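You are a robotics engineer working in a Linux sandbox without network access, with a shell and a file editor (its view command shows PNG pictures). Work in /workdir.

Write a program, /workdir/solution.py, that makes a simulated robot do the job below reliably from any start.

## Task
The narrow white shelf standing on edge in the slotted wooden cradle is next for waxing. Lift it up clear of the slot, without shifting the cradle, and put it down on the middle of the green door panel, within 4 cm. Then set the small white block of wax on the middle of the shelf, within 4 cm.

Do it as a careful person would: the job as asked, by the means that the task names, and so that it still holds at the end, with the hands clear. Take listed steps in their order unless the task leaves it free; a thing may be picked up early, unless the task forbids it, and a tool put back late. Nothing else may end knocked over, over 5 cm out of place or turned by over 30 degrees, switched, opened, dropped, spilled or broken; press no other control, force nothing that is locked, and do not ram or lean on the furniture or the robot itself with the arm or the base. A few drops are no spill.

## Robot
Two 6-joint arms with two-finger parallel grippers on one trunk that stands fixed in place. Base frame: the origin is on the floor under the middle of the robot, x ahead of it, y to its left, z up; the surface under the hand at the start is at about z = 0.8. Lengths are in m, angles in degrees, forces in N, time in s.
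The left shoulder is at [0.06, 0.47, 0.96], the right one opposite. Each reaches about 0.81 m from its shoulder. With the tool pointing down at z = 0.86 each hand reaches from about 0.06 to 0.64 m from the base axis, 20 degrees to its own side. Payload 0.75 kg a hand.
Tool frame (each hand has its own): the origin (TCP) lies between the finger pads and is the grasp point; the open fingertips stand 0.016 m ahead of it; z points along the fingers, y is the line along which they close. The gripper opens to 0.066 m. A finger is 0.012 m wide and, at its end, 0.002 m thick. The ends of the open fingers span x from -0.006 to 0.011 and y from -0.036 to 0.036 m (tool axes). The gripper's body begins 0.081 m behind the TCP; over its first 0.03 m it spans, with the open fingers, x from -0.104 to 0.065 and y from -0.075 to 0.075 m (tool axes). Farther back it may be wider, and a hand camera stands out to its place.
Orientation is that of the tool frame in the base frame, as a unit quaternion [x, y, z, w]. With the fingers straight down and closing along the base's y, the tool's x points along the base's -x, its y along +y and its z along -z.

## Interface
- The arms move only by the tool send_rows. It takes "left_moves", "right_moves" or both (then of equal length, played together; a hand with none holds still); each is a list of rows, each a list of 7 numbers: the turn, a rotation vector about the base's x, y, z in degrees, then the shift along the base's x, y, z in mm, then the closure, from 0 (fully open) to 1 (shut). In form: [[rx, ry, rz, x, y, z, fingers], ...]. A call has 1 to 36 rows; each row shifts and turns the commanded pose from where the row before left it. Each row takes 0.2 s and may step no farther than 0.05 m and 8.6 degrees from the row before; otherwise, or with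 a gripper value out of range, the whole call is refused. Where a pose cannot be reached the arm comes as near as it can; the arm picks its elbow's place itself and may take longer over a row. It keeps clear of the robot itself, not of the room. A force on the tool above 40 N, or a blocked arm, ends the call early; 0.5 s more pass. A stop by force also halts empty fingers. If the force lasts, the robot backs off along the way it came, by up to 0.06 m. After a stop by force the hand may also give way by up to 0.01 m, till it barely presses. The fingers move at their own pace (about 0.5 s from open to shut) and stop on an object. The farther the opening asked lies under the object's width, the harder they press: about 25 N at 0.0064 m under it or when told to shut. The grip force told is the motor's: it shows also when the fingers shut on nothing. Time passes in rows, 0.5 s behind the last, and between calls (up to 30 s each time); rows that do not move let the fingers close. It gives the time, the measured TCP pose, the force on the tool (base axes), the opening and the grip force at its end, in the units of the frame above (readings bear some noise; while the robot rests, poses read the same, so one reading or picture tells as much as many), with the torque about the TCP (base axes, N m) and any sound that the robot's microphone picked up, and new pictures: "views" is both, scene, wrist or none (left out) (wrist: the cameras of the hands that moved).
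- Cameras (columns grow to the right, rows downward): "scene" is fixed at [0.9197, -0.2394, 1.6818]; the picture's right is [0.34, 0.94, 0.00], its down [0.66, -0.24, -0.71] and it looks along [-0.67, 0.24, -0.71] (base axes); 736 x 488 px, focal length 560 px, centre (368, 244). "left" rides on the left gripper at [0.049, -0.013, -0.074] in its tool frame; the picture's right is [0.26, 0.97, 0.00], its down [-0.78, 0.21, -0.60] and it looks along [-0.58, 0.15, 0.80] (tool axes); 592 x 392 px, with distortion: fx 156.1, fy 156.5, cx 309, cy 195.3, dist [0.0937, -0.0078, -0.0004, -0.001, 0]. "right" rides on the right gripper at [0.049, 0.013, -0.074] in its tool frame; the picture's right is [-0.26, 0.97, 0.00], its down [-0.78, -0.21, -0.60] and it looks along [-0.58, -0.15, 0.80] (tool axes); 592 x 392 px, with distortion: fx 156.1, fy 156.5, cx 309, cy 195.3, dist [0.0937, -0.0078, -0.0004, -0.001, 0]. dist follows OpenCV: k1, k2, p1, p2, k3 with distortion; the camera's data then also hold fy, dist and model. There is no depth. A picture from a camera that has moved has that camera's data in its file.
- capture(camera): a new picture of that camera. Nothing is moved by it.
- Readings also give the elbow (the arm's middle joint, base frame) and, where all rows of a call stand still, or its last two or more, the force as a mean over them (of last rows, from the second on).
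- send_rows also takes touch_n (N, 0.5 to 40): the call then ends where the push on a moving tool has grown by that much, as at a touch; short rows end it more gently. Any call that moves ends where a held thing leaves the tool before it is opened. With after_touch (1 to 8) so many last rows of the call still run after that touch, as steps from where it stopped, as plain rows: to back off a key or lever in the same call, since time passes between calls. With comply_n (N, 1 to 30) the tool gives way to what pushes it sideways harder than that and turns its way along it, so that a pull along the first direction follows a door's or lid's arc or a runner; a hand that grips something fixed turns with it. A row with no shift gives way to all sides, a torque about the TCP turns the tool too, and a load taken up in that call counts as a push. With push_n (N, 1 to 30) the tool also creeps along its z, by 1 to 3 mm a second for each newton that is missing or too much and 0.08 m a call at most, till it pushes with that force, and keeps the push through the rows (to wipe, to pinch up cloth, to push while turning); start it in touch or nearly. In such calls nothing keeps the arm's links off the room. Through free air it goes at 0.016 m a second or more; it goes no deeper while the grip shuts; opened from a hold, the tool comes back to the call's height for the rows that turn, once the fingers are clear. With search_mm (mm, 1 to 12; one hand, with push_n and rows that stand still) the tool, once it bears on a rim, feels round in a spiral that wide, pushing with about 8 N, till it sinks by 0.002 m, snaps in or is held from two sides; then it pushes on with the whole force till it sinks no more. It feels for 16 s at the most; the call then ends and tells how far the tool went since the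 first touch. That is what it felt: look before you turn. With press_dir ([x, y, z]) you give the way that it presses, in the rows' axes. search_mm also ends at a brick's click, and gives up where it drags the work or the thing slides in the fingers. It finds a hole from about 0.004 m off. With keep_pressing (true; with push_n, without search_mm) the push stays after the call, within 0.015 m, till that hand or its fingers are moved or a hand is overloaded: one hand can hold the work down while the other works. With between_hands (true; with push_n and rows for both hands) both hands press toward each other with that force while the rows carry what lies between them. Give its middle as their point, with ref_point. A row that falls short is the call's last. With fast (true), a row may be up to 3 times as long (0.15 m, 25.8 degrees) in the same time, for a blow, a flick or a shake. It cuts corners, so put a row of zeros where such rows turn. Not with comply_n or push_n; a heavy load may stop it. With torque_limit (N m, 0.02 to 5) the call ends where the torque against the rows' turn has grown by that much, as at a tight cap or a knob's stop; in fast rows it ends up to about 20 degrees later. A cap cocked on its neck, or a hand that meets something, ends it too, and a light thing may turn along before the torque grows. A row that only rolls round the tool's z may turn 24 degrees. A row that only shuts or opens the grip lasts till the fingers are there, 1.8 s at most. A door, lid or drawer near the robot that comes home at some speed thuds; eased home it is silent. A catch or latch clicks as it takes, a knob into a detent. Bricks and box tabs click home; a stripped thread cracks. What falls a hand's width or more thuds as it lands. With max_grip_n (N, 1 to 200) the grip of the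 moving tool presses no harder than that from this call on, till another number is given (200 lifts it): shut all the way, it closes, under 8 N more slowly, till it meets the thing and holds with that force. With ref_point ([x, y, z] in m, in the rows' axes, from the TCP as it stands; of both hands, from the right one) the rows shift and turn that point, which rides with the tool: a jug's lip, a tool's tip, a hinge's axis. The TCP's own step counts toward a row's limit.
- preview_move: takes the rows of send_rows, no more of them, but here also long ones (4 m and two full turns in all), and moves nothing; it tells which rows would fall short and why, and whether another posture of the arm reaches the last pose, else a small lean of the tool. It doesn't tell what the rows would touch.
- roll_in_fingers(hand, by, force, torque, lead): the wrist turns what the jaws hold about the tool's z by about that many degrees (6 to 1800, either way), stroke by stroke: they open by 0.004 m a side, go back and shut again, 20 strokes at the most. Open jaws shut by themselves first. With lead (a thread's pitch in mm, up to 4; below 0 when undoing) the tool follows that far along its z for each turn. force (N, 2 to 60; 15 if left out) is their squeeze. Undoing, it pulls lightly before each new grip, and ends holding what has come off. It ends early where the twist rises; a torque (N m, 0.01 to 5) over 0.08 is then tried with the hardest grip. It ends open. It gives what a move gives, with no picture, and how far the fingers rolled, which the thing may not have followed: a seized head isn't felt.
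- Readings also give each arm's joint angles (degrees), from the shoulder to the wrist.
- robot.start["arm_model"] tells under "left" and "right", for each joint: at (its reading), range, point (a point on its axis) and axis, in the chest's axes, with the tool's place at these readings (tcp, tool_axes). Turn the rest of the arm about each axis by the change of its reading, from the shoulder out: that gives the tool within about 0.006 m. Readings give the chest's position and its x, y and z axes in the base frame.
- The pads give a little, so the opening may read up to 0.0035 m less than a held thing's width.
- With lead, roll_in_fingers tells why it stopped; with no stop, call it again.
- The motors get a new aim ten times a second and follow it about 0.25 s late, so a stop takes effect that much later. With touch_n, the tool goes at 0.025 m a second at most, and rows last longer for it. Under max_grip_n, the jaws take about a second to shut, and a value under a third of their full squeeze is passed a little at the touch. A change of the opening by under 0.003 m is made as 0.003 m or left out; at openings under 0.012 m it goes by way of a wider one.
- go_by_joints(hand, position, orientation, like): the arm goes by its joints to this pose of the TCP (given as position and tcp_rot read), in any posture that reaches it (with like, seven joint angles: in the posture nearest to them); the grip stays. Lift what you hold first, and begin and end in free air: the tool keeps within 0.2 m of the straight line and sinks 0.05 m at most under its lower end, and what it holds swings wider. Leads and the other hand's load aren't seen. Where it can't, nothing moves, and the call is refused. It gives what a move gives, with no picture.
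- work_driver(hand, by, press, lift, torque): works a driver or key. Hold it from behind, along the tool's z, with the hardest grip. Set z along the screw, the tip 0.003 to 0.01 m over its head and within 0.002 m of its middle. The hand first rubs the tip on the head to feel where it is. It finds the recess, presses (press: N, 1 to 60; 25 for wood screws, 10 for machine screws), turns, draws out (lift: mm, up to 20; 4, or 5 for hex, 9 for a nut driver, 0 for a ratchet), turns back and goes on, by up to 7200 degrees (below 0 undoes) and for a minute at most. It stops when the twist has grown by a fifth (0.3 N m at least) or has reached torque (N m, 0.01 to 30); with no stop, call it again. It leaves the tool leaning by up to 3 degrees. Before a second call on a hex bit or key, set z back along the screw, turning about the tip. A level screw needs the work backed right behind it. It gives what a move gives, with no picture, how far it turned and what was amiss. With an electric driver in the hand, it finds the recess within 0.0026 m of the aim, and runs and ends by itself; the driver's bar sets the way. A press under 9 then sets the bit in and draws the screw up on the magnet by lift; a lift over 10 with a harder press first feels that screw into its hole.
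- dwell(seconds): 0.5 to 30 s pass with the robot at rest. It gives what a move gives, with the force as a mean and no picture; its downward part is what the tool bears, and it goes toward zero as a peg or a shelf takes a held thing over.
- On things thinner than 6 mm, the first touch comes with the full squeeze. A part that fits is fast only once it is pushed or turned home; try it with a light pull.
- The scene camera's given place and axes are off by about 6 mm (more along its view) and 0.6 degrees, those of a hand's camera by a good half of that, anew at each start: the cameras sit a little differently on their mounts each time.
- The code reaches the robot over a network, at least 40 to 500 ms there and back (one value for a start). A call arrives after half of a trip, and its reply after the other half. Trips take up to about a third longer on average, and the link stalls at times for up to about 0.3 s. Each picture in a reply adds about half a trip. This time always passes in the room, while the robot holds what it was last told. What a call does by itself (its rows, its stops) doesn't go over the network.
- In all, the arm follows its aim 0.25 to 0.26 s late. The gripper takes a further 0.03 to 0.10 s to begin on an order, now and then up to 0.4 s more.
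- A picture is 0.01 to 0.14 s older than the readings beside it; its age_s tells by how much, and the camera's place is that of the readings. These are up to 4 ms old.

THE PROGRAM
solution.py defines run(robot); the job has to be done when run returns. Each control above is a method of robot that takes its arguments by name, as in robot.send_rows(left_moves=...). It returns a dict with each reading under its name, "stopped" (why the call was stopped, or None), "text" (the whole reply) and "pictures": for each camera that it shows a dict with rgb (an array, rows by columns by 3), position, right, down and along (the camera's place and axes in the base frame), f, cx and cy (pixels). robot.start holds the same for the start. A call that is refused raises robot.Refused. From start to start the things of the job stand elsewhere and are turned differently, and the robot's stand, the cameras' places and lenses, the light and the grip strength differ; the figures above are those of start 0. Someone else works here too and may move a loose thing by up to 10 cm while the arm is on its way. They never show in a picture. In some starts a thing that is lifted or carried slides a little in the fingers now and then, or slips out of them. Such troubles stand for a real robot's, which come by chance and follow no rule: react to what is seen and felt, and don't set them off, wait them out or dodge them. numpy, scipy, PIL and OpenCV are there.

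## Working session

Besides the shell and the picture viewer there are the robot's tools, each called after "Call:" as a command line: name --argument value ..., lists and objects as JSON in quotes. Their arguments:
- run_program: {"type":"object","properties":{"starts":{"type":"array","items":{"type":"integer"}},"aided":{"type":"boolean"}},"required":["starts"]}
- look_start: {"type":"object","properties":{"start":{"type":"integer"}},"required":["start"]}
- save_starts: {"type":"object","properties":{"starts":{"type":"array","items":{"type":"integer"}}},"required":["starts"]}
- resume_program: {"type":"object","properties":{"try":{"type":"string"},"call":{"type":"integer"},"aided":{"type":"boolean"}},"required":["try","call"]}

Start 0 reads:
t: 0.0
left_position: [0.379, 0.4416, 1.135]
left_tcp_rot: [0.0, 1.0, 0.001, -0.005]
left_contact_force: [-0.5, 0.3, -0.5]
left_wrist_torque: [0.01, -0.05, 0.01]
left_width: 0.066
left_grip_force: 0.1
left_joint angles: [5.1, -5.5, 0.0, 81.9, 0.0, 104.2, 5.0]
left_elbow: [0.091, 0.467, 1.2641]
right_position: [0.396, -0.4694, 1.0366]
right_tcp_rot: [-0.002, 1.0, 0.001, -0.004]
right_contact_force: [0.6, -0.7, 0.7]
right_wrist_torque: [-0.01, 0.1, 0.01]
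right_width: 0.066
right_grip_force: 0.0
right_joint angles: [0.1, -3.9, 0.0, 99.1, 0.1, 85.4, -0.2]
right_elbow: [0.099, -0.47, 1.2629]
chest position: [-0.0, -0.0001, 0.96]
chest axes: [[1.0, 0.0, 0.0], [0.0, 1.0, 0.0], [0.0, 0.0, 1.0]]
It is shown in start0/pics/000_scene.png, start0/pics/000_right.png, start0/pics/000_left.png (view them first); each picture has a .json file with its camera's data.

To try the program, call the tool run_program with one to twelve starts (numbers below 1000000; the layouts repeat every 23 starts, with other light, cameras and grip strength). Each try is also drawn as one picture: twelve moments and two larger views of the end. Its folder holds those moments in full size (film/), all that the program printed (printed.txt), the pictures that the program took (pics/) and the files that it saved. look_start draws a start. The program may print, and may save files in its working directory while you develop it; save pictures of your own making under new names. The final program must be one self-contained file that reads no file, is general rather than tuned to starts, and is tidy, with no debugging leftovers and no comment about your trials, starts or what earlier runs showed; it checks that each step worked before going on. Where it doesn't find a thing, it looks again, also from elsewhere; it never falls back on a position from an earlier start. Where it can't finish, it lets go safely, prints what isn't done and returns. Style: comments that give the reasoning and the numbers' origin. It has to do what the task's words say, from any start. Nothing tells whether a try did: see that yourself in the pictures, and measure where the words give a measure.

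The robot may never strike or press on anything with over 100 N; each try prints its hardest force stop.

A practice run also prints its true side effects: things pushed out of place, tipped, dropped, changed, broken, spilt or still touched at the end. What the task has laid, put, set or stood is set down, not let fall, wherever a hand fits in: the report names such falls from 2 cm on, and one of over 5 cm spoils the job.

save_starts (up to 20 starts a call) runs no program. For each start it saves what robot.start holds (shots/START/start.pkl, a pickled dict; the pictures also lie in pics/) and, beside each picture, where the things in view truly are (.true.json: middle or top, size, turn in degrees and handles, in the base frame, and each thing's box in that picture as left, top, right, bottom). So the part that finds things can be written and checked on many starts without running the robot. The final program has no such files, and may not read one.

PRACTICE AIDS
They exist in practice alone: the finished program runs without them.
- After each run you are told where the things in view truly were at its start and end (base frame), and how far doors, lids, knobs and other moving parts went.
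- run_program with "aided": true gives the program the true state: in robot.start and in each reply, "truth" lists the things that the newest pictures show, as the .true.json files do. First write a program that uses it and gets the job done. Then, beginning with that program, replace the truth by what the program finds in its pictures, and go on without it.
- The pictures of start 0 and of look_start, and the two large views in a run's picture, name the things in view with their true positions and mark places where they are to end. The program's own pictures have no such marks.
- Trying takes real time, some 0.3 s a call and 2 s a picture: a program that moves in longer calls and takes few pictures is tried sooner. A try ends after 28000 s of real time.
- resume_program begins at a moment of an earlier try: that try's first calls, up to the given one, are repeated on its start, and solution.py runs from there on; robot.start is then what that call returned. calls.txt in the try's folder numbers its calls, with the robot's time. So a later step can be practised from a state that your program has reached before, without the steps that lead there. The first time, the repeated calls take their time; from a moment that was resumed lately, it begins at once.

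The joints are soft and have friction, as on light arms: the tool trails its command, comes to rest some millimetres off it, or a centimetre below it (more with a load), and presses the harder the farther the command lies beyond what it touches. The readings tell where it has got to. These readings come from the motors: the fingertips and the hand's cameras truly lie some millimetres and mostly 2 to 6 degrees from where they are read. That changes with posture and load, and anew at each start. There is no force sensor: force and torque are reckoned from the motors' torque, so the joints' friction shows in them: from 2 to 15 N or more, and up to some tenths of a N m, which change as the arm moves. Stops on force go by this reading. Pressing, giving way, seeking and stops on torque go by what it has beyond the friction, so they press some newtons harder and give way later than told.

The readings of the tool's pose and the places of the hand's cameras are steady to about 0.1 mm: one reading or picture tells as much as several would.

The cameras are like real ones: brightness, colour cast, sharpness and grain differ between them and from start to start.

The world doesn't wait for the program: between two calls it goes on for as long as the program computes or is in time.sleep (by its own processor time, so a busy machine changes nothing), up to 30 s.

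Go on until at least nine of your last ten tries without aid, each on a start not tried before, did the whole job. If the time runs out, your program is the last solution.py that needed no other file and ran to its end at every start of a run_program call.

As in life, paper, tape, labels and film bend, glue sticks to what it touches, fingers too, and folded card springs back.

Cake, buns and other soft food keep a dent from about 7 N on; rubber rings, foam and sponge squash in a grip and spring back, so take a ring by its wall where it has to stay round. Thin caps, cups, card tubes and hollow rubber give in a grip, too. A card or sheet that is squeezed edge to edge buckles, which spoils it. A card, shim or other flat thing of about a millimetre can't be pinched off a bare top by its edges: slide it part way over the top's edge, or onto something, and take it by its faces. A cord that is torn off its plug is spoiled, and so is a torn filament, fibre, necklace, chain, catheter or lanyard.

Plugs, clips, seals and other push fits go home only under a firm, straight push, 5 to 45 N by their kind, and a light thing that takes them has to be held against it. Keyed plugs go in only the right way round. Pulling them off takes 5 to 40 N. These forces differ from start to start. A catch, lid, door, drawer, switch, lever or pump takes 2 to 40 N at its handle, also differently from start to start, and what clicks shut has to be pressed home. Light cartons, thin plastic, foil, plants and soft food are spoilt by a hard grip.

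```bash
cd /workdir; ls -laR . | head -50; for f in start0/pics/*.json; do echo $f; cat $f; echo; done; nproc; free -g; python -V; pip list 2>/dev/null
```

```text
.:
total 16
drwxr-xr-x  4 agent agent 4096 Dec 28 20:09 .
drwxr-xr-x 22 root  root  4096 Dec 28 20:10 ..
drwxr-xr-x  2 agent agent 4096 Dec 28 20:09 pics
drwxr-xr-x  3 agent agent 4096 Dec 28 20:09 start0

./pics:
total 8
drwxr-xr-x 2 agent agent 4096 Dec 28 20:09 .
drwxr-xr-x 4 agent agent 4096 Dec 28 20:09 ..

./start0:
total 12
drwxr-xr-x 3 agent agent 4096 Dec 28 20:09 .
drwxr-xr-x 4 agent agent 4096 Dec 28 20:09 ..
drwxr-xr-x 2 agent agent 4096 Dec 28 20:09 pics

./start0/pics:
total 1208
drwxr-xr-x 2 agent agent   4096 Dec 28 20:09 .
drwxr-xr-x 3 agent agent   4096 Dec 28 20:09 ..
-rw-r--r-- 1 agent agent    276 Jan  1  1970 000_left.json
-rw-r--r-- 1 agent agent 371164 Jan  1  1970 000_left.png
-rw-r--r-- 1 agent agent    278 Jan  1  1970 000_right.json
-rw-r--r-- 1 agent agent 310917 Jan  1  1970 000_right.png
-rw-r--r-- 1 agent agent    198 Jan  1  1970 000_scene.json
-rw-r--r-- 1 agent agent 530398 Jan  1  1970 000_scene.png
start0/pics/000_left.json
{"position": [0.331, 0.4286, 1.2103], "right": [-0.2538, 0.9673, 0.0046], "down": [0.7825, 0.2025, 0.5888], "along": [0.5686, 0.1531, -0.8083], "f": 156.1, "cx": 309.0, "cy": 195.3, "fy": 156.5, "dist": [0.0937, -0.0078, -0.0004, -0.001, 0], "model": "radial", "age_s": 0.024}
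start0/pics/000_right.json
{"position": [0.3476, -0.4558, 1.1111], "right": [0.254, 0.9672, 0.0009], "down": [0.7816, -0.2057, 0.5889], "along": [0.5697, -0.1488, -0.8083], "f": 156.1, "cx": 309.0, "cy": 195.3, "fy": 156.5, "dist": [0.0937, -0.0078, -0.0004, -0.001, 0], "model": "radial", "age_s": 0.038}
start0/pics/000_scene.json
{"position": [0.9197, -0.2394, 1.6818], "right": [0.3409, 0.9401, 0.0], "down": [0.6643, -0.2409, -0.7076], "along": [-0.6652, 0.2412, -0.7066], "f": 559.7, "cx": 368.0, "cy": 244.0, "age_s": 0.026}
2
               total        used        free      shared  buff/cache   available
Mem:               3           0           3           0           0           3
Swap:              0           0           0
Python 3.13.15
```

View /workdir/start0/pics/000_scene.png

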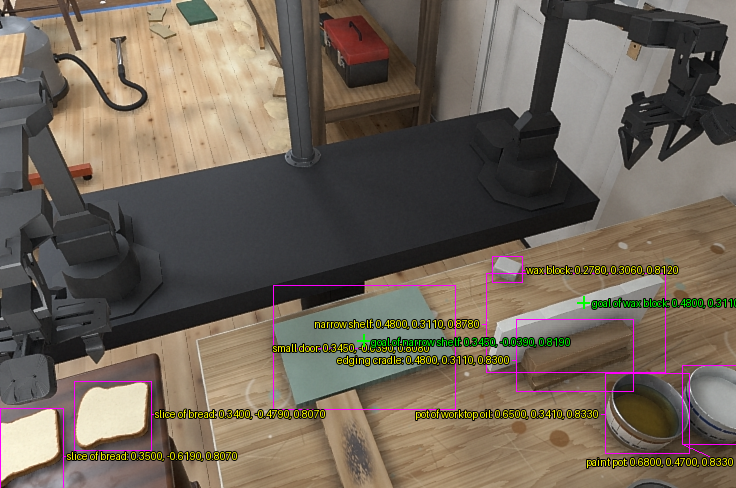

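View /workdir/start0/pics/000_right.png

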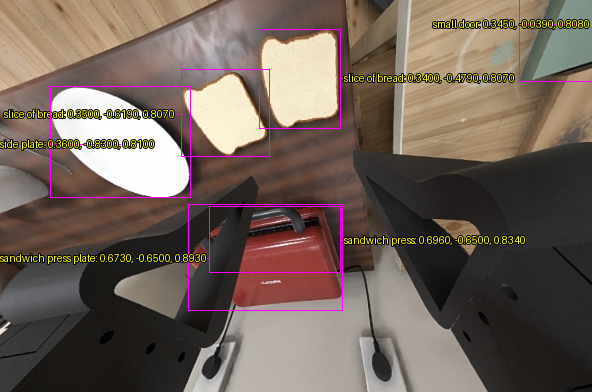

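View /workdir/start0/pics/000_left.png

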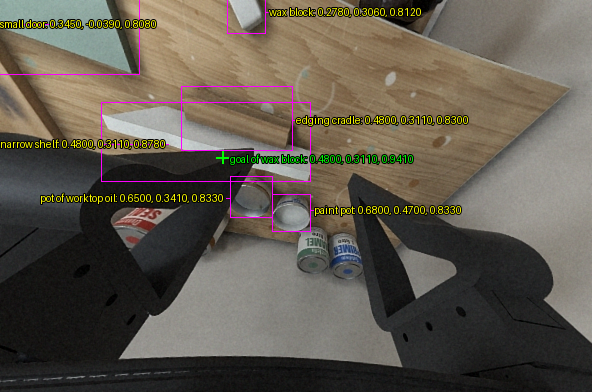

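Call:
save_starts --starts '[0,1,2,3,4,5,6,7,8,9,10,11,12,13,14,15,16,17,18,19]'

```text
shots/0: start.pkl, pics/000_scene.true.json, pics/000_right.true.json, pics/000_left.true.json
shots/1: start.pkl, pics/000_scene.true.json, pics/000_right.true.json, pics/000_left.true.json
shots/2: start.pkl, pics/000_scene.true.json, pics/000_right.true.json, pics/000_left.true.json
shots/3: start.pkl, pics/000_scene.true.json, pics/000_right.true.json, pics/000_left.true.json
shots/4: start.pkl, pics/000_scene.true.json, pics/000_right.true.json, pics/000_left.true.json
shots/5: start.pkl, pics/000_scene.true.json, pics/000_right.true.json, pics/000_left.true.json
shots/6: start.pkl, pics/000_scene.true.json, pics/000_right.true.json, pics/000_left.true.json
shots/7: start.pkl, pics/000_scene.true.json, pics/000_right.true.json, pics/000_left.true.json
shots/8: start.pkl, pics/000_scene.true.json, pics/000_right.true.json, pics/000_left.true.json
shots/9: start.pkl, pics/000_scene.true.json, pics/000_right.true.json, pics/000_left.true.json
shots/10: start.pkl, pics/000_scene.true.json, pics/000_right.true.json, pics/000_left.true.json
shots/11: start.pkl, pics/000_scene.true.json, pics/000_right.true.json, pics/000_left.true.json
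shots/12: start.pkl, pics/000_scene.true.json, pics/000_right.true.json, pics/000_left.true.json
shots/13: start.pkl, pics/000_scene.true.json, pics/000_right.true.json, pics/000_left.true.json
shots/14: start.pkl, pics/000_scene.true.json, pics/000_right.true.json, pics/000_left.true.json
shots/15: start.pkl, pics/000_scene.true.json, pics/000_right.true.json, pics/000_left.true.json
shots/16: start.pkl, pics/000_scene.true.json, pics/000_right.true.json, pics/000_left.true.json
shots/17: start.pkl, pics/000_scene.true.json, pics/000_right.true.json, pics/000_left.true.json
shots/18: start.pkl, pics/000_scene.true.json, pics/000_right.true.json, pics/000_left.true.json
shots/19: start.pkl, pics/000_scene.true.json, pics/000_right.true.json, pics/000_left.true.json
```

Call:
save_starts --starts '[20,21,22,23,24,25,26,27,28,29,30,31,32,33,34,35,36,37,38,39]'

```text
shots/20: start.pkl, pics/000_scene.true.json, pics/000_right.true.json, pics/000_left.true.json
shots/21: start.pkl, pics/000_scene.true.json, pics/000_right.true.json, pics/000_left.true.json
shots/22: start.pkl, pics/000_scene.true.json, pics/000_right.true.json, pics/000_left.true.json
shots/23: start.pkl, pics/000_scene.true.json, pics/000_right.true.json, pics/000_left.true.json
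shots/24: start.pkl, pics/000_scene.true.json, pics/000_right.true.json, pics/000_left.true.json
shots/25: start.pkl, pics/000_scene.true.json, pics/000_right.true.json, pics/000_left.true.json
shots/26: start.pkl, pics/000_scene.true.json, pics/000_right.true.json, pics/000_left.true.json
shots/27: start.pkl, pics/000_scene.true.json, pics/000_right.true.json, pics/000_left.true.json
shots/28: start.pkl, pics/000_scene.true.json, pics/000_right.true.json, pics/000_left.true.json
shots/29: start.pkl, pics/000_scene.true.json, pics/000_right.true.json, pics/000_left.true.json
shots/30: start.pkl, pics/000_scene.true.json, pics/000_right.true.json, pics/000_left.true.json
shots/31: start.pkl, pics/000_scene.true.json, pics/000_right.true.json, pics/000_left.true.json
shots/32: start.pkl, pics/000_scene.true.json, pics/000_right.true.json, pics/000_left.true.json
shots/33: start.pkl, pics/000_scene.true.json, pics/000_right.true.json, pics/000_left.true.json
shots/34: start.pkl, pics/000_scene.true.json, pics/000_right.true.json, pics/000_left.true.json
shots/35: start.pkl, pics/000_scene.true.json, pics/000_right.true.json, pics/000_left.true.json
shots/36: start.pkl, pics/000_scene.true.json, pics/000_right.true.json, pics/000_left.true.json
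shots/37: start.pkl, pics/000_scene.true.json, pics/000_right.true.json, pics/000_left.true.json
shots/38: start.pkl, pics/000_scene.true.json, pics/000_right.true.json, pics/000_left.true.json
shots/39: start.pkl, pics/000_scene.true.json, pics/000_right.true.json, pics/000_left.true.json
```

```bash
cd /workdir; cat shots/0/pics/000_scene.true.json; echo; python -c "
import pickle, pprint
s=pickle.load(open('shots/0/start.pkl','rb'))
for k,v in s.items():
    if k=='pictures':
        for c,p in v.items(): print(c,{a:(b.shape if hasattr(b,'shape') else b) for a,b in p.items()})
    else: print(k, v)
"; python -c "import numpy, scipy, cv2, PIL; print(numpy.__version__, scipy.__version__, cv2.__version__, PIL.__version__)"; python -c "import matplotlib"
```

```text
{"time_s": 0.0, "things": [{"name": "narrow shelf", "centre": [0.48, 0.311, 0.878], "size": [0.32, 0.016, 0.12], "yaw": -90.0, "tilt": 0, "foot_top_z": [0.818, 0.938], "box": [486, 273, 665, 372]}, {"name": "small door", "centre": [0.345, -0.039, 0.808], "size": [0.296, 0.176, 0.016], "yaw": -90.0, "tilt": 0, "foot_top_z": [0.8, 0.816], "box": [273, 285, 455, 409]}, {"name": "wax block", "centre": [0.278, 0.306, 0.812], "size": [0.05, 0.04, 0.025], "yaw": 39.0, "tilt": 0, "foot_top_z": [0.8, 0.825], "box": [492, 256, 522, 282]}, {"name": "slice of bread", "centre": [0.34, -0.479, 0.807], "corners": [[0.38, -0.534, 0.807], [0.39, -0.432, 0.811], [0.302, -0.422, 0.81], [0.284, -0.517, 0.81]], "top_z": 0.813, "box": [74, 381, 151, 450]}, {"name": "slice of bread", "centre": [0.35, -0.619, 0.807], "corners": [[0.303, -0.669, 0.81], [0.401, -0.664, 0.807], [0.388, -0.562, 0.811], [0.3, -0.572, 0.81]], "top_z": 0.813, "box": [0, 408, 63, 488]}, {"name": "edging cradle", "centre": [0.48, 0.311, 0.83], "size": [0.2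, 0.12, 0.06], "yaw": -90.0, "tilt": 0, "foot_top_z": [0.8, 0.86], "box": [516, 319, 633, 391]}, {"name": "sandwich press plate", "centre": [0.673, -0.65, 0.893], "handles": [[0.513, -0.65, 0.885]], "moves": "turns", "axis": [0.0, 1.0, 0.0], "pivot": [0.814, -0.65, 0.871], "now": -0.0, "shut_open": [0.0, 100.0]}, {"name": "sandwich press", "centre": [0.696, -0.65, 0.834], "size": [0.3, 0.263, 0.067], "yaw": -90.0, "tilt": 0, "foot_top_z": [0.8, 0.867]}, {"name": "pot of worktop oil", "centre": [0.65, 0.341, 0.833], "size": [0.116, 0.113, 0.065], "yaw": -90.0, "tilt": 0, "foot_top_z": [0.8, 0.865], "box": [605, 373, 689, 453]}, {"name": "side plate", "centre": [0.36, -0.83, 0.81], "size": [0.2, 0.197, 0.02], "yaw": -180.0, "tilt": 0, "foot_top_z": [0.8, 0.82]}, {"name": "paint pot", "centre": [0.68, 0.47, 0.833], "size": [0.116, 0.113, 0.065], "yaw": -90.0, "tilt": 0, "foot_top_z": [0.8, 0.865], "box": [682, 365, 736, 444]}]}
stopped None
text t: 0.0
left_position: [0.379, 0.4416, 1.135]
left_tcp_rot: [0.0, 1.0, 0.001, -0.005]
left_contact_force: [-0.5, 0.3, -0.5]
left_wrist_torque: [0.01, -0.05, 0.01]
left_width: 0.066
left_grip_force: 0.1
left_joint angles: [5.1, -5.5, 0.0, 81.9, 0.0, 104.2, 5.0]
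left_elbow: [0.091, 0.467, 1.2641]
right_position: [0.396, -0.4694, 1.0366]
right_tcp_rot: [-0.002, 1.0, 0.001, -0.004]
right_contact_force: [0.6, -0.7, 0.7]
right_wrist_torque: [-0.01, 0.1, 0.01]
right_width: 0.066
right_grip_force: 0.0
right_joint angles: [0.1, -3.9, 0.0, 99.1, 0.1, 85.4, -0.2]
right_elbow: [0.099, -0.47, 1.2629]
chest position: [-0.0, -0.0001, 0.96]
chest axes: [[1.0, 0.0, 0.0], [0.0, 1.0, 0.0], [0.0, 0.0, 1.0]]
t 0.0
left_position [0.379, 0.4416, 1.135]
left_tcp_rot [0.0, 1.0, 0.001, -0.005]
left_contact_force [-0.5, 0.3, -0.5]
left_wrist_torque [0.01, -0.05, 0.01]
left_width 0.066
left_grip_force 0.1
left_joint angles [5.1, -5.5, 0.0, 81.9, 0.0, 104.2, 5.0]
left_elbow [0.091, 0.467, 1.2641]
right_position [0.396, -0.4694, 1.0366]
right_tcp_rot [-0.002, 1.0, 0.001, -0.004]
right_contact_force [0.6, -0.7, 0.7]
right_wrist_torque [-0.01, 0.1, 0.01]
right_width 0.066
right_grip_force 0.0
right_joint angles [0.1, -3.9, 0.0, 99.1, 0.1, 85.4, -0.2]
right_elbow [0.099, -0.47, 1.2629]
chest position [-0.0, -0.0001, 0.96]
chest axes [[1.0, 0.0, 0.0], [0.0, 1.0, 0.0], [0.0, 0.0, 1.0]]
scene {'position': (3,), 'right': (3,), 'down': (3,), 'along': (3,), 'f': 559.7, 'cx': 368.0, 'cy': 244.0, 'age_s': 0.026, 'rgb': (488, 736, 3)}
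right {'position': (3,), 'right': (3,), 'down': (3,), 'along': (3,), 'f': 156.1, 'cx': 309.0, 'cy': 195.3, 'fy': 156.5, 'dist': (5,), 'model': 'radial', 'age_s': 0.038, 'rgb': (392, 592, 3)}
left {'position': (3,), 'right': (3,), 'down': (3,), 'along': (3,), 'f': 156.1, 'cx': 309.0, 'cy': 195.3, 'fy': 156.5, 'dist': (5,), 'model': 'radial', 'age_s': 0.024, 'rgb': (392, 592, 3)}
arm_model {'left': {'at': [5.09, -5.47, 0.0, 81.89, -0.01, 104.22, 4.99], 'range': [[-175.0, 175.0], [-104.0, 70.0], [0.0, 0.0], [2.0, 178.0], [-175.0, 175.0], [-105.0, 126.0], [-175.0, 175.0]], 'point': [[0.06, 0.47, -0.048], [0.06, 0.47, 0.0], [0.06, 0.47, 0.0], [0.0906, 0.4673, 0.3043], [0.2842, 0.45, 0.3513], [0.381, 0.4414, 0.3747], [0.3799, 0.4416, 0.27]], 'axis': [[0.0, 0.0, -1.0], [0.0886, 0.9961, 0.0], [0.0, 0.0, 0.0], [0.0886, 0.9961, 0.0], [-0.9682, 0.0862, -0.2348], [0.0886, 0.9961, 0.0002], [0.0111, -0.0012, 0.9999]], 'slides': [False, False, False, False, False, False, False], 'tcp': [0.3789, 0.4417, 0.175], 'tool_axes': [[-0.9999, 0.0007, 0.0103], [0.0008, 1.0, 0.0012], [-0.0103, 0.0012, -0.9999]]}, 'right': {'at': [0.06, -3.9, 0.0, 99.06, 0.13, 85.41, -0.2], 'range': [[-175.0, 175.0], [-104.0, 70.0], [0.0, 0.0], [2.0, 178.0], [-175.0, 175.0], [-105.0, 126.0], [-175.0, 175.0]], 'point': [[0.06, -0.47, -0.0481], [0.06, -0.47, 0.0], [0.06, -0.47, 0.0], [0.099, -0.47, 0.3034], [0.2982, -0.4698, 0.2854], [0.3978, -0.4697, 0.2764], [0.3967, -0.4694, 0.1716]], 'axis': [[0.0, 0.0, 1.0], [-0.001, 1.0, 0.0], [0.0, 0.0, 0.0], [-0.001, 1.0, 0.0], [0.9959, 0.001, -0.09], [-0.0008, 1.0, 0.0023], [-0.01, 0.0023, -0.9999]], 'slides': [False, False, False, False, False, False, False], 'tcp': [0.3959, -0.4692, 0.0766], 'tool_axes': [[-1.0, -0.0036, 0.0092], [-0.0035, 1.0, 0.0023], [-0.0092, 0.0023,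 -1.0]]}}
2.3.5 1.16.1 4.12.0 12.3.0Traceback (most recent call last):
  File "<string>", line 1, in <module>
    import matplotlib
ModuleNotFoundError: No module named 'matplotlib'
```

View /workdir/shots/0/pics/000_scene.png

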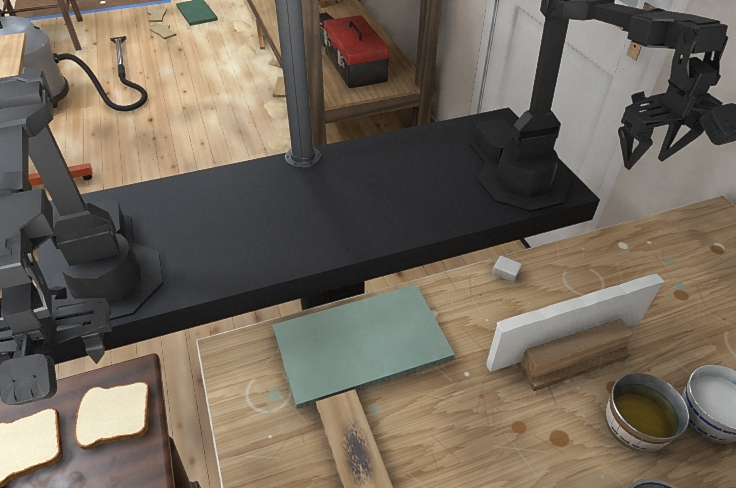

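```bash
cd /workdir; cat > tab.py <<'E'
import json,pickle,numpy as np
for i in range(40):
    s=pickle.load(open(f'shots/{i}/start.pkl','rb'))
    th={}
    for c in ('scene','left','right'):
        for t in json.load(open(f'shots/{i}/pics/000_{c}.true.json'))['things']: th.setdefault(t['name'],t)
    print(i,'cam',s['pictures']['scene']['position'],s['pictures']['scene']['f'],'sh',s['arm_model']['left']['point'][1],s['chest position'],'L',s['left_position'],'R',s['right_position'])
    for n in ('narrow shelf','edging cradle','small door','wax block'):
        t=th.get(n)
        print('    ',n, t and (t['centre'],t['size'],t['yaw'],t['tilt']))
    print('    ',[(n,t['centre'][:2]) for n,t in th.items() if n not in ('narrow shelf','edging cradle','small door','wax block')])
E
python tab.py
python - <<'E'
from PIL import Image, ImageDraw
for k in range(4):
    im=Image.new('RGB',(736*3,488*2))
    for j in range(6):
        i=k*6+j
        a=Image.open(f'shots/{i}/pics/000_scene.png').convert('RGB'); ImageDraw.Draw(a).text((5,5),str(i),fill=(255,0,0),font_size=30)
        im.paste(a,((j%3)*736,(j//3)*488))
    im.save(f'/tmp/m{k}.png')
E
```

```text
0 cam [ 0.9197 -0.2394  1.6818] 559.7 sh [0.06, 0.47, 0.0] [-0.0, -0.0001, 0.96] L [0.379, 0.4416, 1.135] R [0.396, -0.4694, 1.0366]
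     narrow shelf ([0.48, 0.311, 0.878], [0.32, 0.016, 0.12], -90.0, 0)
     edging cradle ([0.48, 0.311, 0.83], [0.2, 0.12, 0.06], -90.0, 0)
     small door ([0.345, -0.039, 0.808], [0.296, 0.176, 0.016], -90.0, 0)
     wax block ([0.278, 0.306, 0.812], [0.05, 0.04, 0.025], 39.0, 0)
     [('slice of bread', [0.34, -0.479]), ('sandwich press plate', [0.673, -0.65]), ('sandwich press', [0.696, -0.65]), ('pot of worktop oil', [0.65, 0.341]), ('side plate', [0.36, -0.83]), ('paint pot', [0.68, 0.47])]
1 cam [0.5273 0.5125 1.6488] 502.4 sh [0.06, 0.47, 0.0] [-0.0, -0.0001, 0.96] L [0.299, 0.1894, 1.1004] R [0.2853, -0.0494, 1.0556]
     narrow shelf ([0.53, 0.18, 0.878], [0.32, 0.016, 0.12], -90.0, 0)
     edging cradle ([0.53, 0.18, 0.83], [0.2, 0.12, 0.06], -90.0, 0)
     small door ([0.395, -0.17, 0.808], [0.296, 0.176, 0.016], -90.0, 0)
     wax block ([0.366, 0.064, 0.812], [0.05, 0.04, 0.025], -94.0, 0)
     []
2 cam [-0.1179  0.6357  1.8394] 625.7 sh [0.06, 0.47, 0.0] [-0.0, 0.0, 0.96] L [0.2986, 0.7452, 1.0459] R [0.2786, -0.0789, 1.0557]
     narrow shelf ([0.48, 0.143, 0.878], [0.32, 0.016, 0.12], -90.0, 0)
     edging cradle ([0.48, 0.143, 0.83], [0.2, 0.12, 0.06], -90.0, 0)
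     small door ([0.345, -0.207, 0.808], [0.296, 0.176, 0.016], -90.0, 0)
     wax block ([0.366, 0.104, 0.812], [0.05, 0.04, 0.025], 52.0, 0)
     [('pencilled batten', [0.56, -0.287])]
3 cam [ 0.8983 -0.0722  1.4723] 670.4 sh [0.06, 0.47, 0.0] [-0.0001, -0.0, 0.9601] L [0.2784, 0.2197, 1.1354] R [0.2899, -0.0098, 1.0556]
     narrow shelf ([0.48, 0.217, 0.878], [0.32, 0.016, 0.12], -90.0, 0)
     edging cradle ([0.48, 0.217, 0.83], [0.2, 0.12, 0.06], -90.0, 0)
     small door ([0.347, -0.052, 0.808], [0.296, 0.176, 0.016], 175.0, 0)
     wax block ([0.323, 0.227, 0.812], [0.05, 0.04, 0.025], -121.0, 0)
     [('pencilled batten', [0.56, -0.213])]
4 cam [-0.3358  0.4021  1.4174] 670.4 sh [0.06, 0.47, 0.0] [-0.0, 0.0, 0.9599] L [0.3778, 0.3686, 1.0993] R [0.29, -0.0133, 1.0547]
     narrow shelf ([0.478, 0.22, 0.878], [0.32, 0.016, 0.12], -90.0, 0)
     edging cradle ([0.478, 0.22, 0.83], [0.2, 0.12, 0.06], -90.0, 0)
     small door ([0.343, -0.13, 0.808], [0.296, 0.176, 0.016], -90.0, 0)
     wax block ([0.343, 0.192, 0.812], [0.05, 0.04, 0.025], 33.0, 0)
     [('pot of worktop oil', [0.648, 0.25]), ('pencilled batten', [0.558, -0.21])]
5 cam [ 0.7301 -0.5478  1.4954] 635.5 sh [0.06, 0.47, 0.0] [0.0, 0.0001, 0.9599] L [0.3178, 0.1563, 1.0566] R [0.2796, -0.0763, 1.0554]
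     narrow shelf ([0.48, 0.132, 0.878], [0.32, 0.016, 0.12], -90.0, 0)
     edging cradle ([0.48, 0.132, 0.83], [0.2, 0.12, 0.06], -90.0, 0)
     small door ([0.345, -0.218, 0.808], [0.296, 0.176, 0.016], -90.0, 0)
     wax block ([0.334, 0.085, 0.812], [0.05, 0.04, 0.025], -15.0, 0)
     [('pot of worktop oil', [0.65, 0.162]), ('pencilled batten', [0.56, -0.298])]
6 cam [0.1735 0.7827 1.4533] 670.4 sh [0.06, 0.47, 0.0] [0.0002, 0.0, 0.96] L [0.2975, 0.1934, 1.1391] R [0.2839, -0.0599, 1.0842]
     narrow shelf ([0.48, 0.251, 0.878], [0.32, 0.016, 0.12], -90.0, 0)
     edging cradle ([0.48, 0.251, 0.83], [0.2, 0.12, 0.06], -90.0, 0)
     small door ([0.316, -0.121, 0.808], [0.296, 0.176, 0.016], 95.0, 0)
     wax block ([0.426, 0.094, 0.812], [0.05, 0.04, 0.025], 122.0, 0)
     [('pencilled batten', [0.56, -0.179])]
7 cam [ 0.8233 -0.7625  1.6608] 670.4 sh [0.06, 0.47, 0.0] [-0.0001, 0.0, 0.9601] L [0.4175, 0.3856, 1.0967] R [0.2887, -0.0282, 1.0555]
     narrow shelf ([0.48, 0.235, 0.878], [0.32, 0.016, 0.12], -90.0, 0)
     edging cradle ([0.48, 0.235, 0.83], [0.2, 0.12, 0.06], -90.0, 0)
     small door ([0.345, -0.115, 0.808], [0.296, 0.176, 0.016], -90.0, 0)
     wax block ([0.366, 0.104, 0.812], [0.05, 0.04, 0.025], 92.0, 0)
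     [('pot of worktop oil', [0.65, 0.265]), ('paint pot', [0.68, 0.42]), ('pencilled batten', [0.56, -0.195])]
8 cam [0.8862 0.144  1.6289] 670.4 sh [0.06, 0.47, 0.0] [-0.0001, 0.0001, 0.9601] L [0.2875, 0.2073, 1.1472] R [0.2844, -0.0589, 1.0554]
     narrow shelf ([0.53, 0.243, 0.878], [0.32, 0.016, 0.12], -90.0, 0)
     edging cradle ([0.53, 0.243, 0.83], [0.2, 0.12, 0.06], -90.0, 0)
     small door ([0.395, -0.107, 0.808], [0.296, 0.176, 0.016], -90.0, 0)
     wax block ([0.364, 0.103, 0.812], [0.05, 0.04, 0.025], 177.0, 0)
     [('pencilled batten', [0.61, -0.187])]
9 cam [ 0.887  -0.2635  1.8891] 670.4 sh [0.06, 0.47, 0.0] [-0.0001, 0.0, 0.96] L [0.2741, 0.2245, 1.1423] R [0.29, 0.0022, 1.0568]
     narrow shelf ([0.48, 0.23, 0.878], [0.32, 0.016, 0.12], -90.0, 0)
     edging cradle ([0.48, 0.23, 0.83], [0.2, 0.12, 0.06], -90.0, 0)
     small door ([0.352, -0.03, 0.808], [0.296, 0.176, 0.016], -1.0, 0)
     wax block ([0.359, 0.215, 0.812], [0.05, 0.04, 0.025], 19.0, 0)
     [('pencilled batten', [0.56, -0.2])]
10 cam [ 0.6826 -0.4114  1.5408] 665.6 sh [0.06, 0.47, 0.0] [-0.0, 0.0001, 0.96] L [0.2835, 0.2129, 1.1333] R [0.2883, -0.0326, 1.0549]
     narrow shelf ([0.48, 0.261, 0.878], [0.32, 0.016, 0.12], -90.0, 0)
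     edging cradle ([0.48, 0.261, 0.83], [0.2, 0.12, 0.06], -90.0, 0)
     small door ([0.345, -0.089, 0.808], [0.296, 0.176, 0.016], -90.0, 0)
     wax block ([0.37, 0.143, 0.812], [0.05, 0.04, 0.025], -160.0, 0)
     [('pencilled batten', [0.56, -0.169])]
11 cam [-0.1365  0.3959  1.6278] 670.4 sh [0.06, 0.47, 0.0] [-0.0, 0.0, 0.96] L [0.3729, 0.3386, 1.0572] R [0.2911, 0.0028, 1.0501]
     narrow shelf ([0.48, 0.231, 0.878], [0.32, 0.016, 0.12], -90.0, 0)
     edging cradle ([0.48, 0.231, 0.83], [0.2, 0.12, 0.06], -90.0, 0)
     small door ([0.345, -0.119, 0.808], [0.296, 0.176, 0.016], -90.0, 0)
     wax block ([0.349, 0.249, 0.812], [0.05, 0.04, 0.025], 27.0, 0)
     [('pot of worktop oil', [0.65, 0.261]), ('paint pot', [0.68, 0.42]), ('pencilled batten', [0.56, -0.199])]
12 cam [ 0.6737 -0.2992  1.5684] 670.4 sh [0.06, 0.47, 0.0] [-0.0001, 0.0, 0.9599] L [0.3227, 0.2665, 1.1213] R [0.2887, -0.0262, 1.0547]
     narrow shelf ([0.489, 0.22, 0.878], [0.32, 0.016, 0.12], -90.0, 0)
     edging cradle ([0.489, 0.22, 0.83], [0.2, 0.12, 0.06], -90.0, 0)
     small door ([0.424, -0.037, 0.808], [0.296, 0.176, 0.016], 175.0, 0)
     wax block ([0.36, 0.117, 0.812], [0.05, 0.04, 0.025], -97.0, 0)
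     [('pencilled batten', [0.569, -0.21]), ('pot of worktop oil', [0.659, 0.25])]
13 cam [-0.2282 -0.4522  1.5621] 539.0 sh [0.06, 0.47, 0.0] [-0.0, -0.0001, 0.9602] L [0.3245, 0.1421, 1.0561] R [0.3151, -0.162, 1.0573]
     narrow shelf ([0.43, 0.12, 0.878], [0.32, 0.016, 0.12], -90.0, 0)
     edging cradle ([0.43, 0.12, 0.83], [0.2, 0.12, 0.06], -90.0, 0)
     small door ([0.295, -0.23, 0.808], [0.296, 0.176, 0.016], -90.0, 0)
     wax block ([0.337, -0.026, 0.812], [0.05, 0.04, 0.025], 166.0, 0)
     [('pencilled batten', [0.51, -0.31]), ('pot of worktop oil', [0.6, 0.15])]
14 cam [ 0.2926 -0.6121  1.6207] 493.6 sh [0.06, 0.47, 0.0] [-0.0, 0.0, 0.9599] L [0.3626, 0.2084, 1.0567] R [0.2791, -0.0789, 1.0555]
     narrow shelf ([0.44, 0.12, 0.878], [0.32, 0.016, 0.12], -90.0, 0)
     edging cradle ([0.44, 0.12, 0.83], [0.2, 0.12, 0.06], -90.0, 0)
     small door ([0.305, -0.23, 0.808], [0.296, 0.176, 0.016], -90.0, 0)
     wax block ([0.295, 0.05, 0.812], [0.05, 0.04, 0.025], -111.0, 0)
     [('pot of worktop oil', [0.61, 0.15]), ('pencilled batten', [0.52, -0.31]), ('paint pot', [0.68, 0.37])]
15 cam [0.85   0.0968 1.616 ] 670.4 sh [0.06, 0.47, 0.0] [0.0, -0.0001, 0.96] L [0.3696, 0.2708, 1.0573] R [0.2819, -0.0692, 1.0808]
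     narrow shelf ([0.48, 0.187, 0.878], [0.32, 0.016, 0.12], -90.0, 0)
     edging cradle ([0.48, 0.187, 0.83], [0.2, 0.12, 0.06], -90.0, 0)
     small door ([0.345, -0.163, 0.808], [0.296, 0.176, 0.016], -90.0, 0)
     wax block ([0.322, 0.141, 0.812], [0.05, 0.04, 0.025], 171.0, 0)
     [('pot of worktop oil', [0.65, 0.217]), ('paint pot', [0.68, 0.37]), ('pencilled batten', [0.56, -0.243])]
16 cam [ 0.6232 -0.3509  1.6386] 550.9 sh [0.06, 0.47, 0.0] [0.0001, -0.0001, 0.96] L [0.3049, 0.341, 1.1812] R [0.2897, -0.0145, 1.0551]
     narrow shelf ([0.53, 0.278, 0.878], [0.32, 0.016, 0.12], -90.0, 0)
     edging cradle ([0.53, 0.278, 0.83], [0.2, 0.12, 0.06], -90.0, 0)
     small door ([0.395, -0.072, 0.808], [0.296, 0.176, 0.016], -90.0, 0)
     wax block ([0.387, 0.324, 0.812], [0.05, 0.04, 0.025], 28.0, 0)
     [('pencilled batten', [0.61, -0.152])]
17 cam [ 0.6817 -0.4037  1.6016] 667.4 sh [0.06, 0.47, 0.0] [-0.0, 0.0002, 0.9599] L [0.3517, 0.2269, 1.0574] R [0.2842, -0.0588, 1.0778]
     narrow shelf ([0.48, 0.199, 0.878], [0.32, 0.016, 0.12], -90.0, 0)
     edging cradle ([0.48, 0.199, 0.83], [0.2, 0.12, 0.06], -90.0, 0)
     small door ([0.345, -0.151, 0.808], [0.296, 0.176, 0.016], -90.0, 0)
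     wax block ([0.283, 0.108, 0.812], [0.05, 0.04, 0.025], -84.0, 0)
     [('pot of worktop oil', [0.65, 0.229]), ('pencilled batten', [0.56, -0.231]), ('paint pot', [0.68, 0.42])]
18 cam [ 0.8094 -0.4528  1.4645] 670.4 sh [0.06, 0.47, 0.0] [-0.0, -0.0, 0.9599] L [0.358, 0.2173, 1.0572] R [0.2851, -0.0539, 1.0779]
     narrow shelf ([0.48, 0.18, 0.878], [0.32, 0.016, 0.12], -90.0, 0)
     edging cradle ([0.48, 0.18, 0.83], [0.2, 0.12, 0.06], -90.0, 0)
     small door ([0.345, -0.17, 0.808], [0.296, 0.176, 0.016], -90.0, 0)
     wax block ([0.372, 0.184, 0.812], [0.05, 0.04, 0.025], -49.0, 0)
     [('pot of worktop oil', [0.65, 0.21]), ('paint pot', [0.68, 0.37]), ('pencilled batten', [0.56, -0.25])]
19 cam [ 0.8229 -0.2274  1.6181] 670.4 sh [0.06, 0.47, 0.0] [0.0, -0.0, 0.96] L [0.3584, 0.2157, 1.0568] R [0.2737, -0.0961, 1.0567]
     narrow shelf ([0.48, 0.13, 0.878], [0.32, 0.016, 0.12], -90.0, 0)
     edging cradle ([0.48, 0.13, 0.83], [0.2, 0.12, 0.06], -90.0, 0)
     small door ([0.345, -0.22, 0.808], [0.296, 0.176, 0.016], -90.0, 0)
     wax block ([0.353, 0.094, 0.812], [0.05, 0.04, 0.025], 71.0, 0)
     [('pot of worktop oil', [0.65, 0.16]), ('pencilled batten', [0.56, -0.3])]
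20 cam [ 0.8402 -0.6436  1.7803] 670.4 sh [0.06, 0.47, 0.0] [0.0001, 0.0002, 0.9601] L [0.2872, 0.2073, 1.1397] R [0.2861, -0.0473, 1.0556]
     narrow shelf ([0.48, 0.155, 0.878], [0.32, 0.016, 0.12], -90.0, 0)
     edging cradle ([0.48, 0.155, 0.83], [0.2, 0.12, 0.06], -90.0, 0)
     small door ([0.326, -0.129, 0.808], [0.296, 0.176, 0.016], 88.0, 0)
     wax block ([0.35, 0.162, 0.812], [0.05, 0.04, 0.025], 149.0, 0)
     [('pencilled batten', [0.56, -0.275])]
21 cam [-0.2573  0.2709  1.7504] 670.4 sh [0.06, 0.47, 0.0] [0.0001, 0.0002, 0.96] L [0.3522, 0.337, 1.1382] R [0.3959, -0.4703, 1.0362]
     narrow shelf ([0.48, 0.272, 0.878], [0.32, 0.016, 0.12], -90.0, 0)
     edging cradle ([0.48, 0.272, 0.83], [0.2, 0.12, 0.06], -90.0, 0)
     small door ([0.297, -0.012, 0.808], [0.296, 0.176, 0.016], 92.0, 0)
     wax block ([0.262, 0.186, 0.812], [0.05, 0.04, 0.025], -162.0, 0)
     [('slice of bread', [0.34, -0.479]), ('sandwich press plate', [0.673, -0.65]), ('sandwich press', [0.696, -0.65]), ('pencilled batten', [0.56, -0.158]), ('side plate', [0.36, -0.83]), ('pot of worktop oil', [0.65, 0.302])]
22 cam [ 0.6963 -0.2074  1.6868] 670.4 sh [0.06, 0.47, 0.0] [0.0002, -0.0001, 0.9598] L [0.2977, 0.1924, 1.1026] R [0.2749, -0.0913, 1.0554]
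     narrow shelf ([0.48, 0.151, 0.878], [0.32, 0.016, 0.12], -90.0, 0)
     edging cradle ([0.48, 0.151, 0.83], [0.2, 0.12, 0.06], -90.0, 0)
     small door ([0.324, -0.161, 0.808], [0.296, 0.176, 0.016], 91.0, 0)
     wax block ([0.255, 0.087, 0.812], [0.05, 0.04, 0.025], 46.0, 0)
     [('pencilled batten', [0.56, -0.279]), ('pot of worktop oil', [0.65, 0.181])]
23 cam [0.4854 0.8061 1.492 ] 544.9 sh [0.06, 0.47, 0.0] [-0.0001, 0.0, 0.9601] L [0.3199, 0.4885, 1.0949] R [0.3959, -0.4692, 1.0367]
     narrow shelf ([0.48, 0.311, 0.878], [0.32, 0.016, 0.12], -90.0, 0)
     edging cradle ([0.48, 0.311, 0.83], [0.2, 0.12, 0.06], -90.0, 0)
     small door ([0.345, -0.039, 0.808], [0.296, 0.176, 0.016], -90.0, 0)
     wax block ([0.278, 0.306, 0.812], [0.05, 0.04, 0.025], 39.0, 0)
     [('slice of bread', [0.34, -0.479]), ('sandwich press plate', [0.673, -0.65]), ('sandwich press', [0.696, -0.65]), ('side plate', [0.36, -0.83])]
24 cam [ 0.4357 -0.603   1.5681] 514.2 sh [0.06, 0.47, 0.0] [-0.0, 0.0001, 0.9601] L [0.359, 0.2146, 1.057] R [0.2814, -0.0701, 1.056]
     narrow shelf ([0.53, 0.18, 0.878], [0.32, 0.016, 0.12], -90.0, 0)
     edging cradle ([0.53, 0.18, 0.83], [0.2, 0.12, 0.06], -90.0, 0)
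     small door ([0.395, -0.17, 0.808], [0.296, 0.176, 0.016], -90.0, 0)
     wax block ([0.366, 0.064, 0.812], [0.05, 0.04, 0.025], -94.0, 0)
     [('pot of worktop oil', [0.7, 0.21]), ('pencilled batten', [0.61, -0.25])]
25 cam [ 0.6287 -0.4738  1.6211] 622.7 sh [0.06, 0.47, 0.0] [0.0001, -0.0001, 0.96] L [0.3075, 0.1765, 1.1203] R [0.2783, -0.0802, 1.0554]
     narrow shelf ([0.48, 0.143, 0.878], [0.32, 0.016, 0.12], -90.0, 0)
     edging cradle ([0.48, 0.143, 0.83], [0.2, 0.12, 0.06], -90.0, 0)
     small door ([0.345, -0.207, 0.808], [0.296, 0.176, 0.016], -90.0, 0)
     wax block ([0.366, 0.104, 0.812], [0.05, 0.04, 0.025], 52.0, 0)
     [('pencilled batten', [0.56, -0.287])]
26 cam [-0.1581  0.4102  1.6023] 670.4 sh [0.06, 0.47, 0.0] [-0.0001, -0.0002, 0.9601] L [0.4172, 0.4134, 1.0854] R [0.2901, 0.0032, 1.0551]
     narrow shelf ([0.48, 0.217, 0.878], [0.32, 0.016, 0.12], -90.0, 0)
     edging cradle ([0.48, 0.217, 0.83], [0.2, 0.12, 0.06], -90.0, 0)
     small door ([0.347, -0.052, 0.808], [0.296, 0.176, 0.016], 175.0, 0)
     wax block ([0.323, 0.227, 0.812], [0.05, 0.04, 0.025], -121.0, 0)
     [('paint pot', [0.68, 0.42]), ('pot of worktop oil', [0.65, 0.247]), ('pencilled batten', [0.56, -0.213])]
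27 cam [0.8117 0.0832 1.6538] 670.4 sh [0.06, 0.47, 0.0] [0.0001, 0.0001, 0.9598] L [0.2937, 0.2989, 1.1526] R [0.2862, -0.048, 1.0554]
     narrow shelf ([0.478, 0.22, 0.878], [0.32, 0.016, 0.12], -90.0, 0)
     edging cradle ([0.478, 0.22, 0.83], [0.2, 0.12, 0.06], -90.0, 0)
     small door ([0.343, -0.13, 0.808], [0.296, 0.176, 0.016], -90.0, 0)
     wax block ([0.343, 0.192, 0.812], [0.05, 0.04, 0.025], 33.0, 0)
     [('pencilled batten', [0.558, -0.21])]
28 cam [ 0.8063 -0.2523  1.6226] 670.4 sh [0.06, 0.47, 0.0] [0.0, -0.0, 0.9601] L [0.2999, 0.1897, 1.1024] R [0.27, -0.1055, 1.0906]
     narrow shelf ([0.48, 0.132, 0.878], [0.32, 0.016, 0.12], -90.0, 0)
     edging cradle ([0.48, 0.132, 0.83], [0.2, 0.12, 0.06], -90.0, 0)
     small door ([0.345, -0.218, 0.808], [0.296, 0.176, 0.016], -90.0, 0)
     wax block ([0.334, 0.085, 0.812], [0.05, 0.04, 0.025], -15.0, 0)
     [('pencilled batten', [0.56, -0.298])]
29 cam [ 0.507  -0.4     1.6793] 622.4 sh [0.06, 0.47, 0.0] [0.0, 0.0, 0.9602] L [0.3417, 0.2427, 1.0939] R [0.2889, -0.0238, 1.0552]
     narrow shelf ([0.48, 0.251, 0.878], [0.32, 0.016, 0.12], -90.0, 0)
     edging cradle ([0.48, 0.251, 0.83], [0.2, 0.12, 0.06], -90.0, 0)
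     small door ([0.316, -0.121, 0.808], [0.296, 0.176, 0.016], 95.0, 0)
     wax block ([0.426, 0.094, 0.812], [0.05, 0.04, 0.025], 123.0, 0)
     [('pencilled batten', [0.56, -0.179]), ('pot of worktop oil', [0.65, 0.281])]
30 cam [ 0.5625 -0.6809  1.8803] 670.4 sh [0.06, 0.47, 0.0] [-0.0001, 0.0001, 0.9599] L [0.402, 0.3446, 1.0792] R [0.2893, -0.0179, 1.0552]
     narrow shelf ([0.48, 0.235, 0.878], [0.32, 0.016, 0.12], -90.0, 0)
     edging cradle ([0.48, 0.235, 0.83], [0.2, 0.12, 0.06], -90.0, 0)
     small door ([0.345, -0.115, 0.808], [0.296, 0.176, 0.016], -90.0, 0)
     wax block ([0.366, 0.104, 0.812], [0.05, 0.04, 0.025], 92.0, 0)
     [('pot of worktop oil', [0.65, 0.265]), ('paint pot', [0.68, 0.42]), ('pencilled batten', [0.56, -0.195])]
31 cam [ 0.8482 -0.3742  1.4892] 670.4 sh [0.06, 0.47, 0.0] [0.0, -0.0, 0.96] L [0.2962, 0.1952, 1.1173] R [0.2898, -0.0142, 1.0543]
     narrow shelf ([0.53, 0.243, 0.878], [0.32, 0.016, 0.12], -90.0, 0)
     edging cradle ([0.53, 0.243, 0.83], [0.2, 0.12, 0.06], -90.0, 0)
     small door ([0.395, -0.107, 0.808], [0.296, 0.176, 0.016], -90.0, 0)
     wax block ([0.364, 0.103, 0.812], [0.05, 0.04, 0.025], 177.0, 0)
     [('pencilled batten', [0.61, -0.187])]
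32 cam [ 0.8275 -0.1763  1.496 ] 670.4 sh [0.06, 0.47, 0.0] [0.0, -0.0003, 0.9599] L [0.3091, 0.282, 1.1529] R [0.2899, -0.0082, 1.0546]
     narrow shelf ([0.48, 0.23, 0.878], [0.32, 0.016, 0.12], -90.0, 0)
     edging cradle ([0.48, 0.23, 0.83], [0.2, 0.12, 0.06], -90.0, 0)
     small door ([0.352, -0.03, 0.808], [0.296, 0.176, 0.016], -1.0, 0)
     wax block ([0.359, 0.215, 0.812], [0.05, 0.04, 0.025], 19.0, 0)
     [('pencilled batten', [0.56, -0.2])]
33 cam [ 0.6991 -0.4268  1.5134] 626.1 sh [0.06, 0.47, 0.0] [0.0001, 0.0001, 0.9601] L [0.2889, 0.3031, 1.1575] R [0.2867, -0.0432, 1.0549]
     narrow shelf ([0.48, 0.261, 0.878], [0.32, 0.016, 0.12], -90.0, 0)
     edging cradle ([0.48, 0.261, 0.83], [0.2, 0.12, 0.06], -90.0, 0)
     small door ([0.345, -0.089, 0.808], [0.296, 0.176, 0.016], -90.0, 0)
     wax block ([0.37, 0.143, 0.812], [0.05, 0.04, 0.025], -160.0, 0)
     [('pencilled batten', [0.56, -0.169])]
34 cam [ 0.834  -0.4964  1.5954] 670.4 sh [0.06, 0.47, 0.0] [0.0001, 0.0, 0.9601] L [0.3295, 0.2577, 1.105] R [0.3954, -0.4709, 1.0366]
     narrow shelf ([0.48, 0.231, 0.878], [0.32, 0.016, 0.12], -90.0, 0)
     edging cradle ([0.48, 0.231, 0.83], [0.2, 0.12, 0.06], -90.0, 0)
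     small door ([0.345, -0.119, 0.808], [0.296, 0.176, 0.016], -90.0, 0)
     wax block ([0.349, 0.249, 0.812], [0.05, 0.04, 0.025], 28.0, 0)
     [('slice of bread', [0.34, -0.529]), ('sandwich press plate', [0.673, -0.7]), ('pencilled batten', [0.56, -0.199]), ('sandwich press', [0.696, -0.7]), ('pot of worktop oil', [0.65, 0.261])]
35 cam [ 0.8115 -0.7396  1.5615] 670.4 sh [0.06, 0.47, 0.0] [0.0001, -0.0001, 0.96] L [0.342, 0.2413, 1.0845] R [0.2903, -0.0071, 1.0543]
     narrow shelf ([0.489, 0.22, 0.878], [0.32, 0.016, 0.12], -90.0, 0)
     edging cradle ([0.489, 0.22, 0.83], [0.2, 0.12, 0.06], -90.0, 0)
     small door ([0.424, -0.037, 0.808], [0.296, 0.176, 0.016], 175.0, 0)
     wax block ([0.36, 0.117, 0.812], [0.05, 0.04, 0.025], -97.0, 0)
     [('pot of worktop oil', [0.659, 0.25]), ('pencilled batten', [0.569, -0.21])]
36 cam [ 0.7269 -0.5671  1.4408] 641.5 sh [0.06, 0.47, 0.0] [0.0, -0.0001, 0.9598] L [0.2733, 0.0972, 1.0559] R [0.3153, -0.1625, 1.1081]
     narrow shelf ([0.43, 0.12, 0.878], [0.32, 0.016, 0.12], -90.0, 0)
     edging cradle ([0.43, 0.12, 0.83], [0.2, 0.12, 0.06], -90.0, 0)
     small door ([0.295, -0.23, 0.808], [0.296, 0.176, 0.016], -90.0, 0)
     wax block ([0.337, -0.026, 0.812], [0.05, 0.04, 0.025], 166.0, 0)
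     [('pencilled batten', [0.51, -0.31]), ('pot of worktop oil', [0.6, 0.15])]
37 cam [ 0.8003 -0.5124  1.4255] 670.4 sh [0.06, 0.47, 0.0] [0.0001, -0.0, 0.96] L [0.3224, 0.1461, 1.0562] R [0.2785, -0.0807, 1.0554]
     narrow shelf ([0.44, 0.12, 0.878], [0.32, 0.016, 0.12], -90.0, 0)
     edging cradle ([0.44, 0.12, 0.83], [0.2, 0.12, 0.06], -90.0, 0)
     small door ([0.305, -0.23, 0.808], [0.296, 0.176, 0.016], -90.0, 0)
     wax block ([0.295, 0.05, 0.812], [0.05, 0.04, 0.025], -111.0, 0)
     [('pot of worktop oil', [0.61, 0.15]), ('pencilled batten', [0.52, -0.31])]
38 cam [ 0.7819 -0.3178  1.5874] 670.4 sh [0.06, 0.47, 0.0] [0.0001, 0.0, 0.96] L [0.3595, 0.2145, 1.057] R [0.2787, -0.0807, 1.081]
     narrow shelf ([0.48, 0.187, 0.878], [0.32, 0.016, 0.12], -90.0, 0)
     edging cradle ([0.48, 0.187, 0.83], [0.2, 0.12, 0.06], -90.0, 0)
     small door ([0.345, -0.163, 0.808], [0.296, 0.176, 0.016], -90.0, 0)
     wax block ([0.322, 0.141, 0.812], [0.05, 0.04, 0.025], 171.0, 0)
     [('pot of worktop oil', [0.65, 0.217]), ('paint pot', [0.68, 0.37]), ('pencilled batten', [0.56, -0.243])]
39 cam [ 0.9006 -0.4847  1.6044] 670.4 sh [0.06, 0.47, 0.0] [-0.0, -0.0001, 0.9598] L [0.2822, 0.3091, 1.1732] R [0.3958, -0.4709, 1.037]
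     narrow shelf ([0.53, 0.278, 0.878], [0.32, 0.016, 0.12], -90.0, 0)
     edging cradle ([0.53, 0.278, 0.83], [0.2, 0.12, 0.06], -90.0, 0)
     small door ([0.395, -0.072, 0.808], [0.296, 0.176, 0.016], -90.0, 0)
     wax block ([0.387, 0.324, 0.812], [0.05, 0.04, 0.025], 28.0, 0)
     [('slice of bread', [0.39, -0.479]), ('sandwich press plate', [0.723, -0.65]), ('side plate', [0.41, -0.83]), ('sandwich press', [0.746, -0.65]), ('pencilled batten', [0.61, -0.152])]
```

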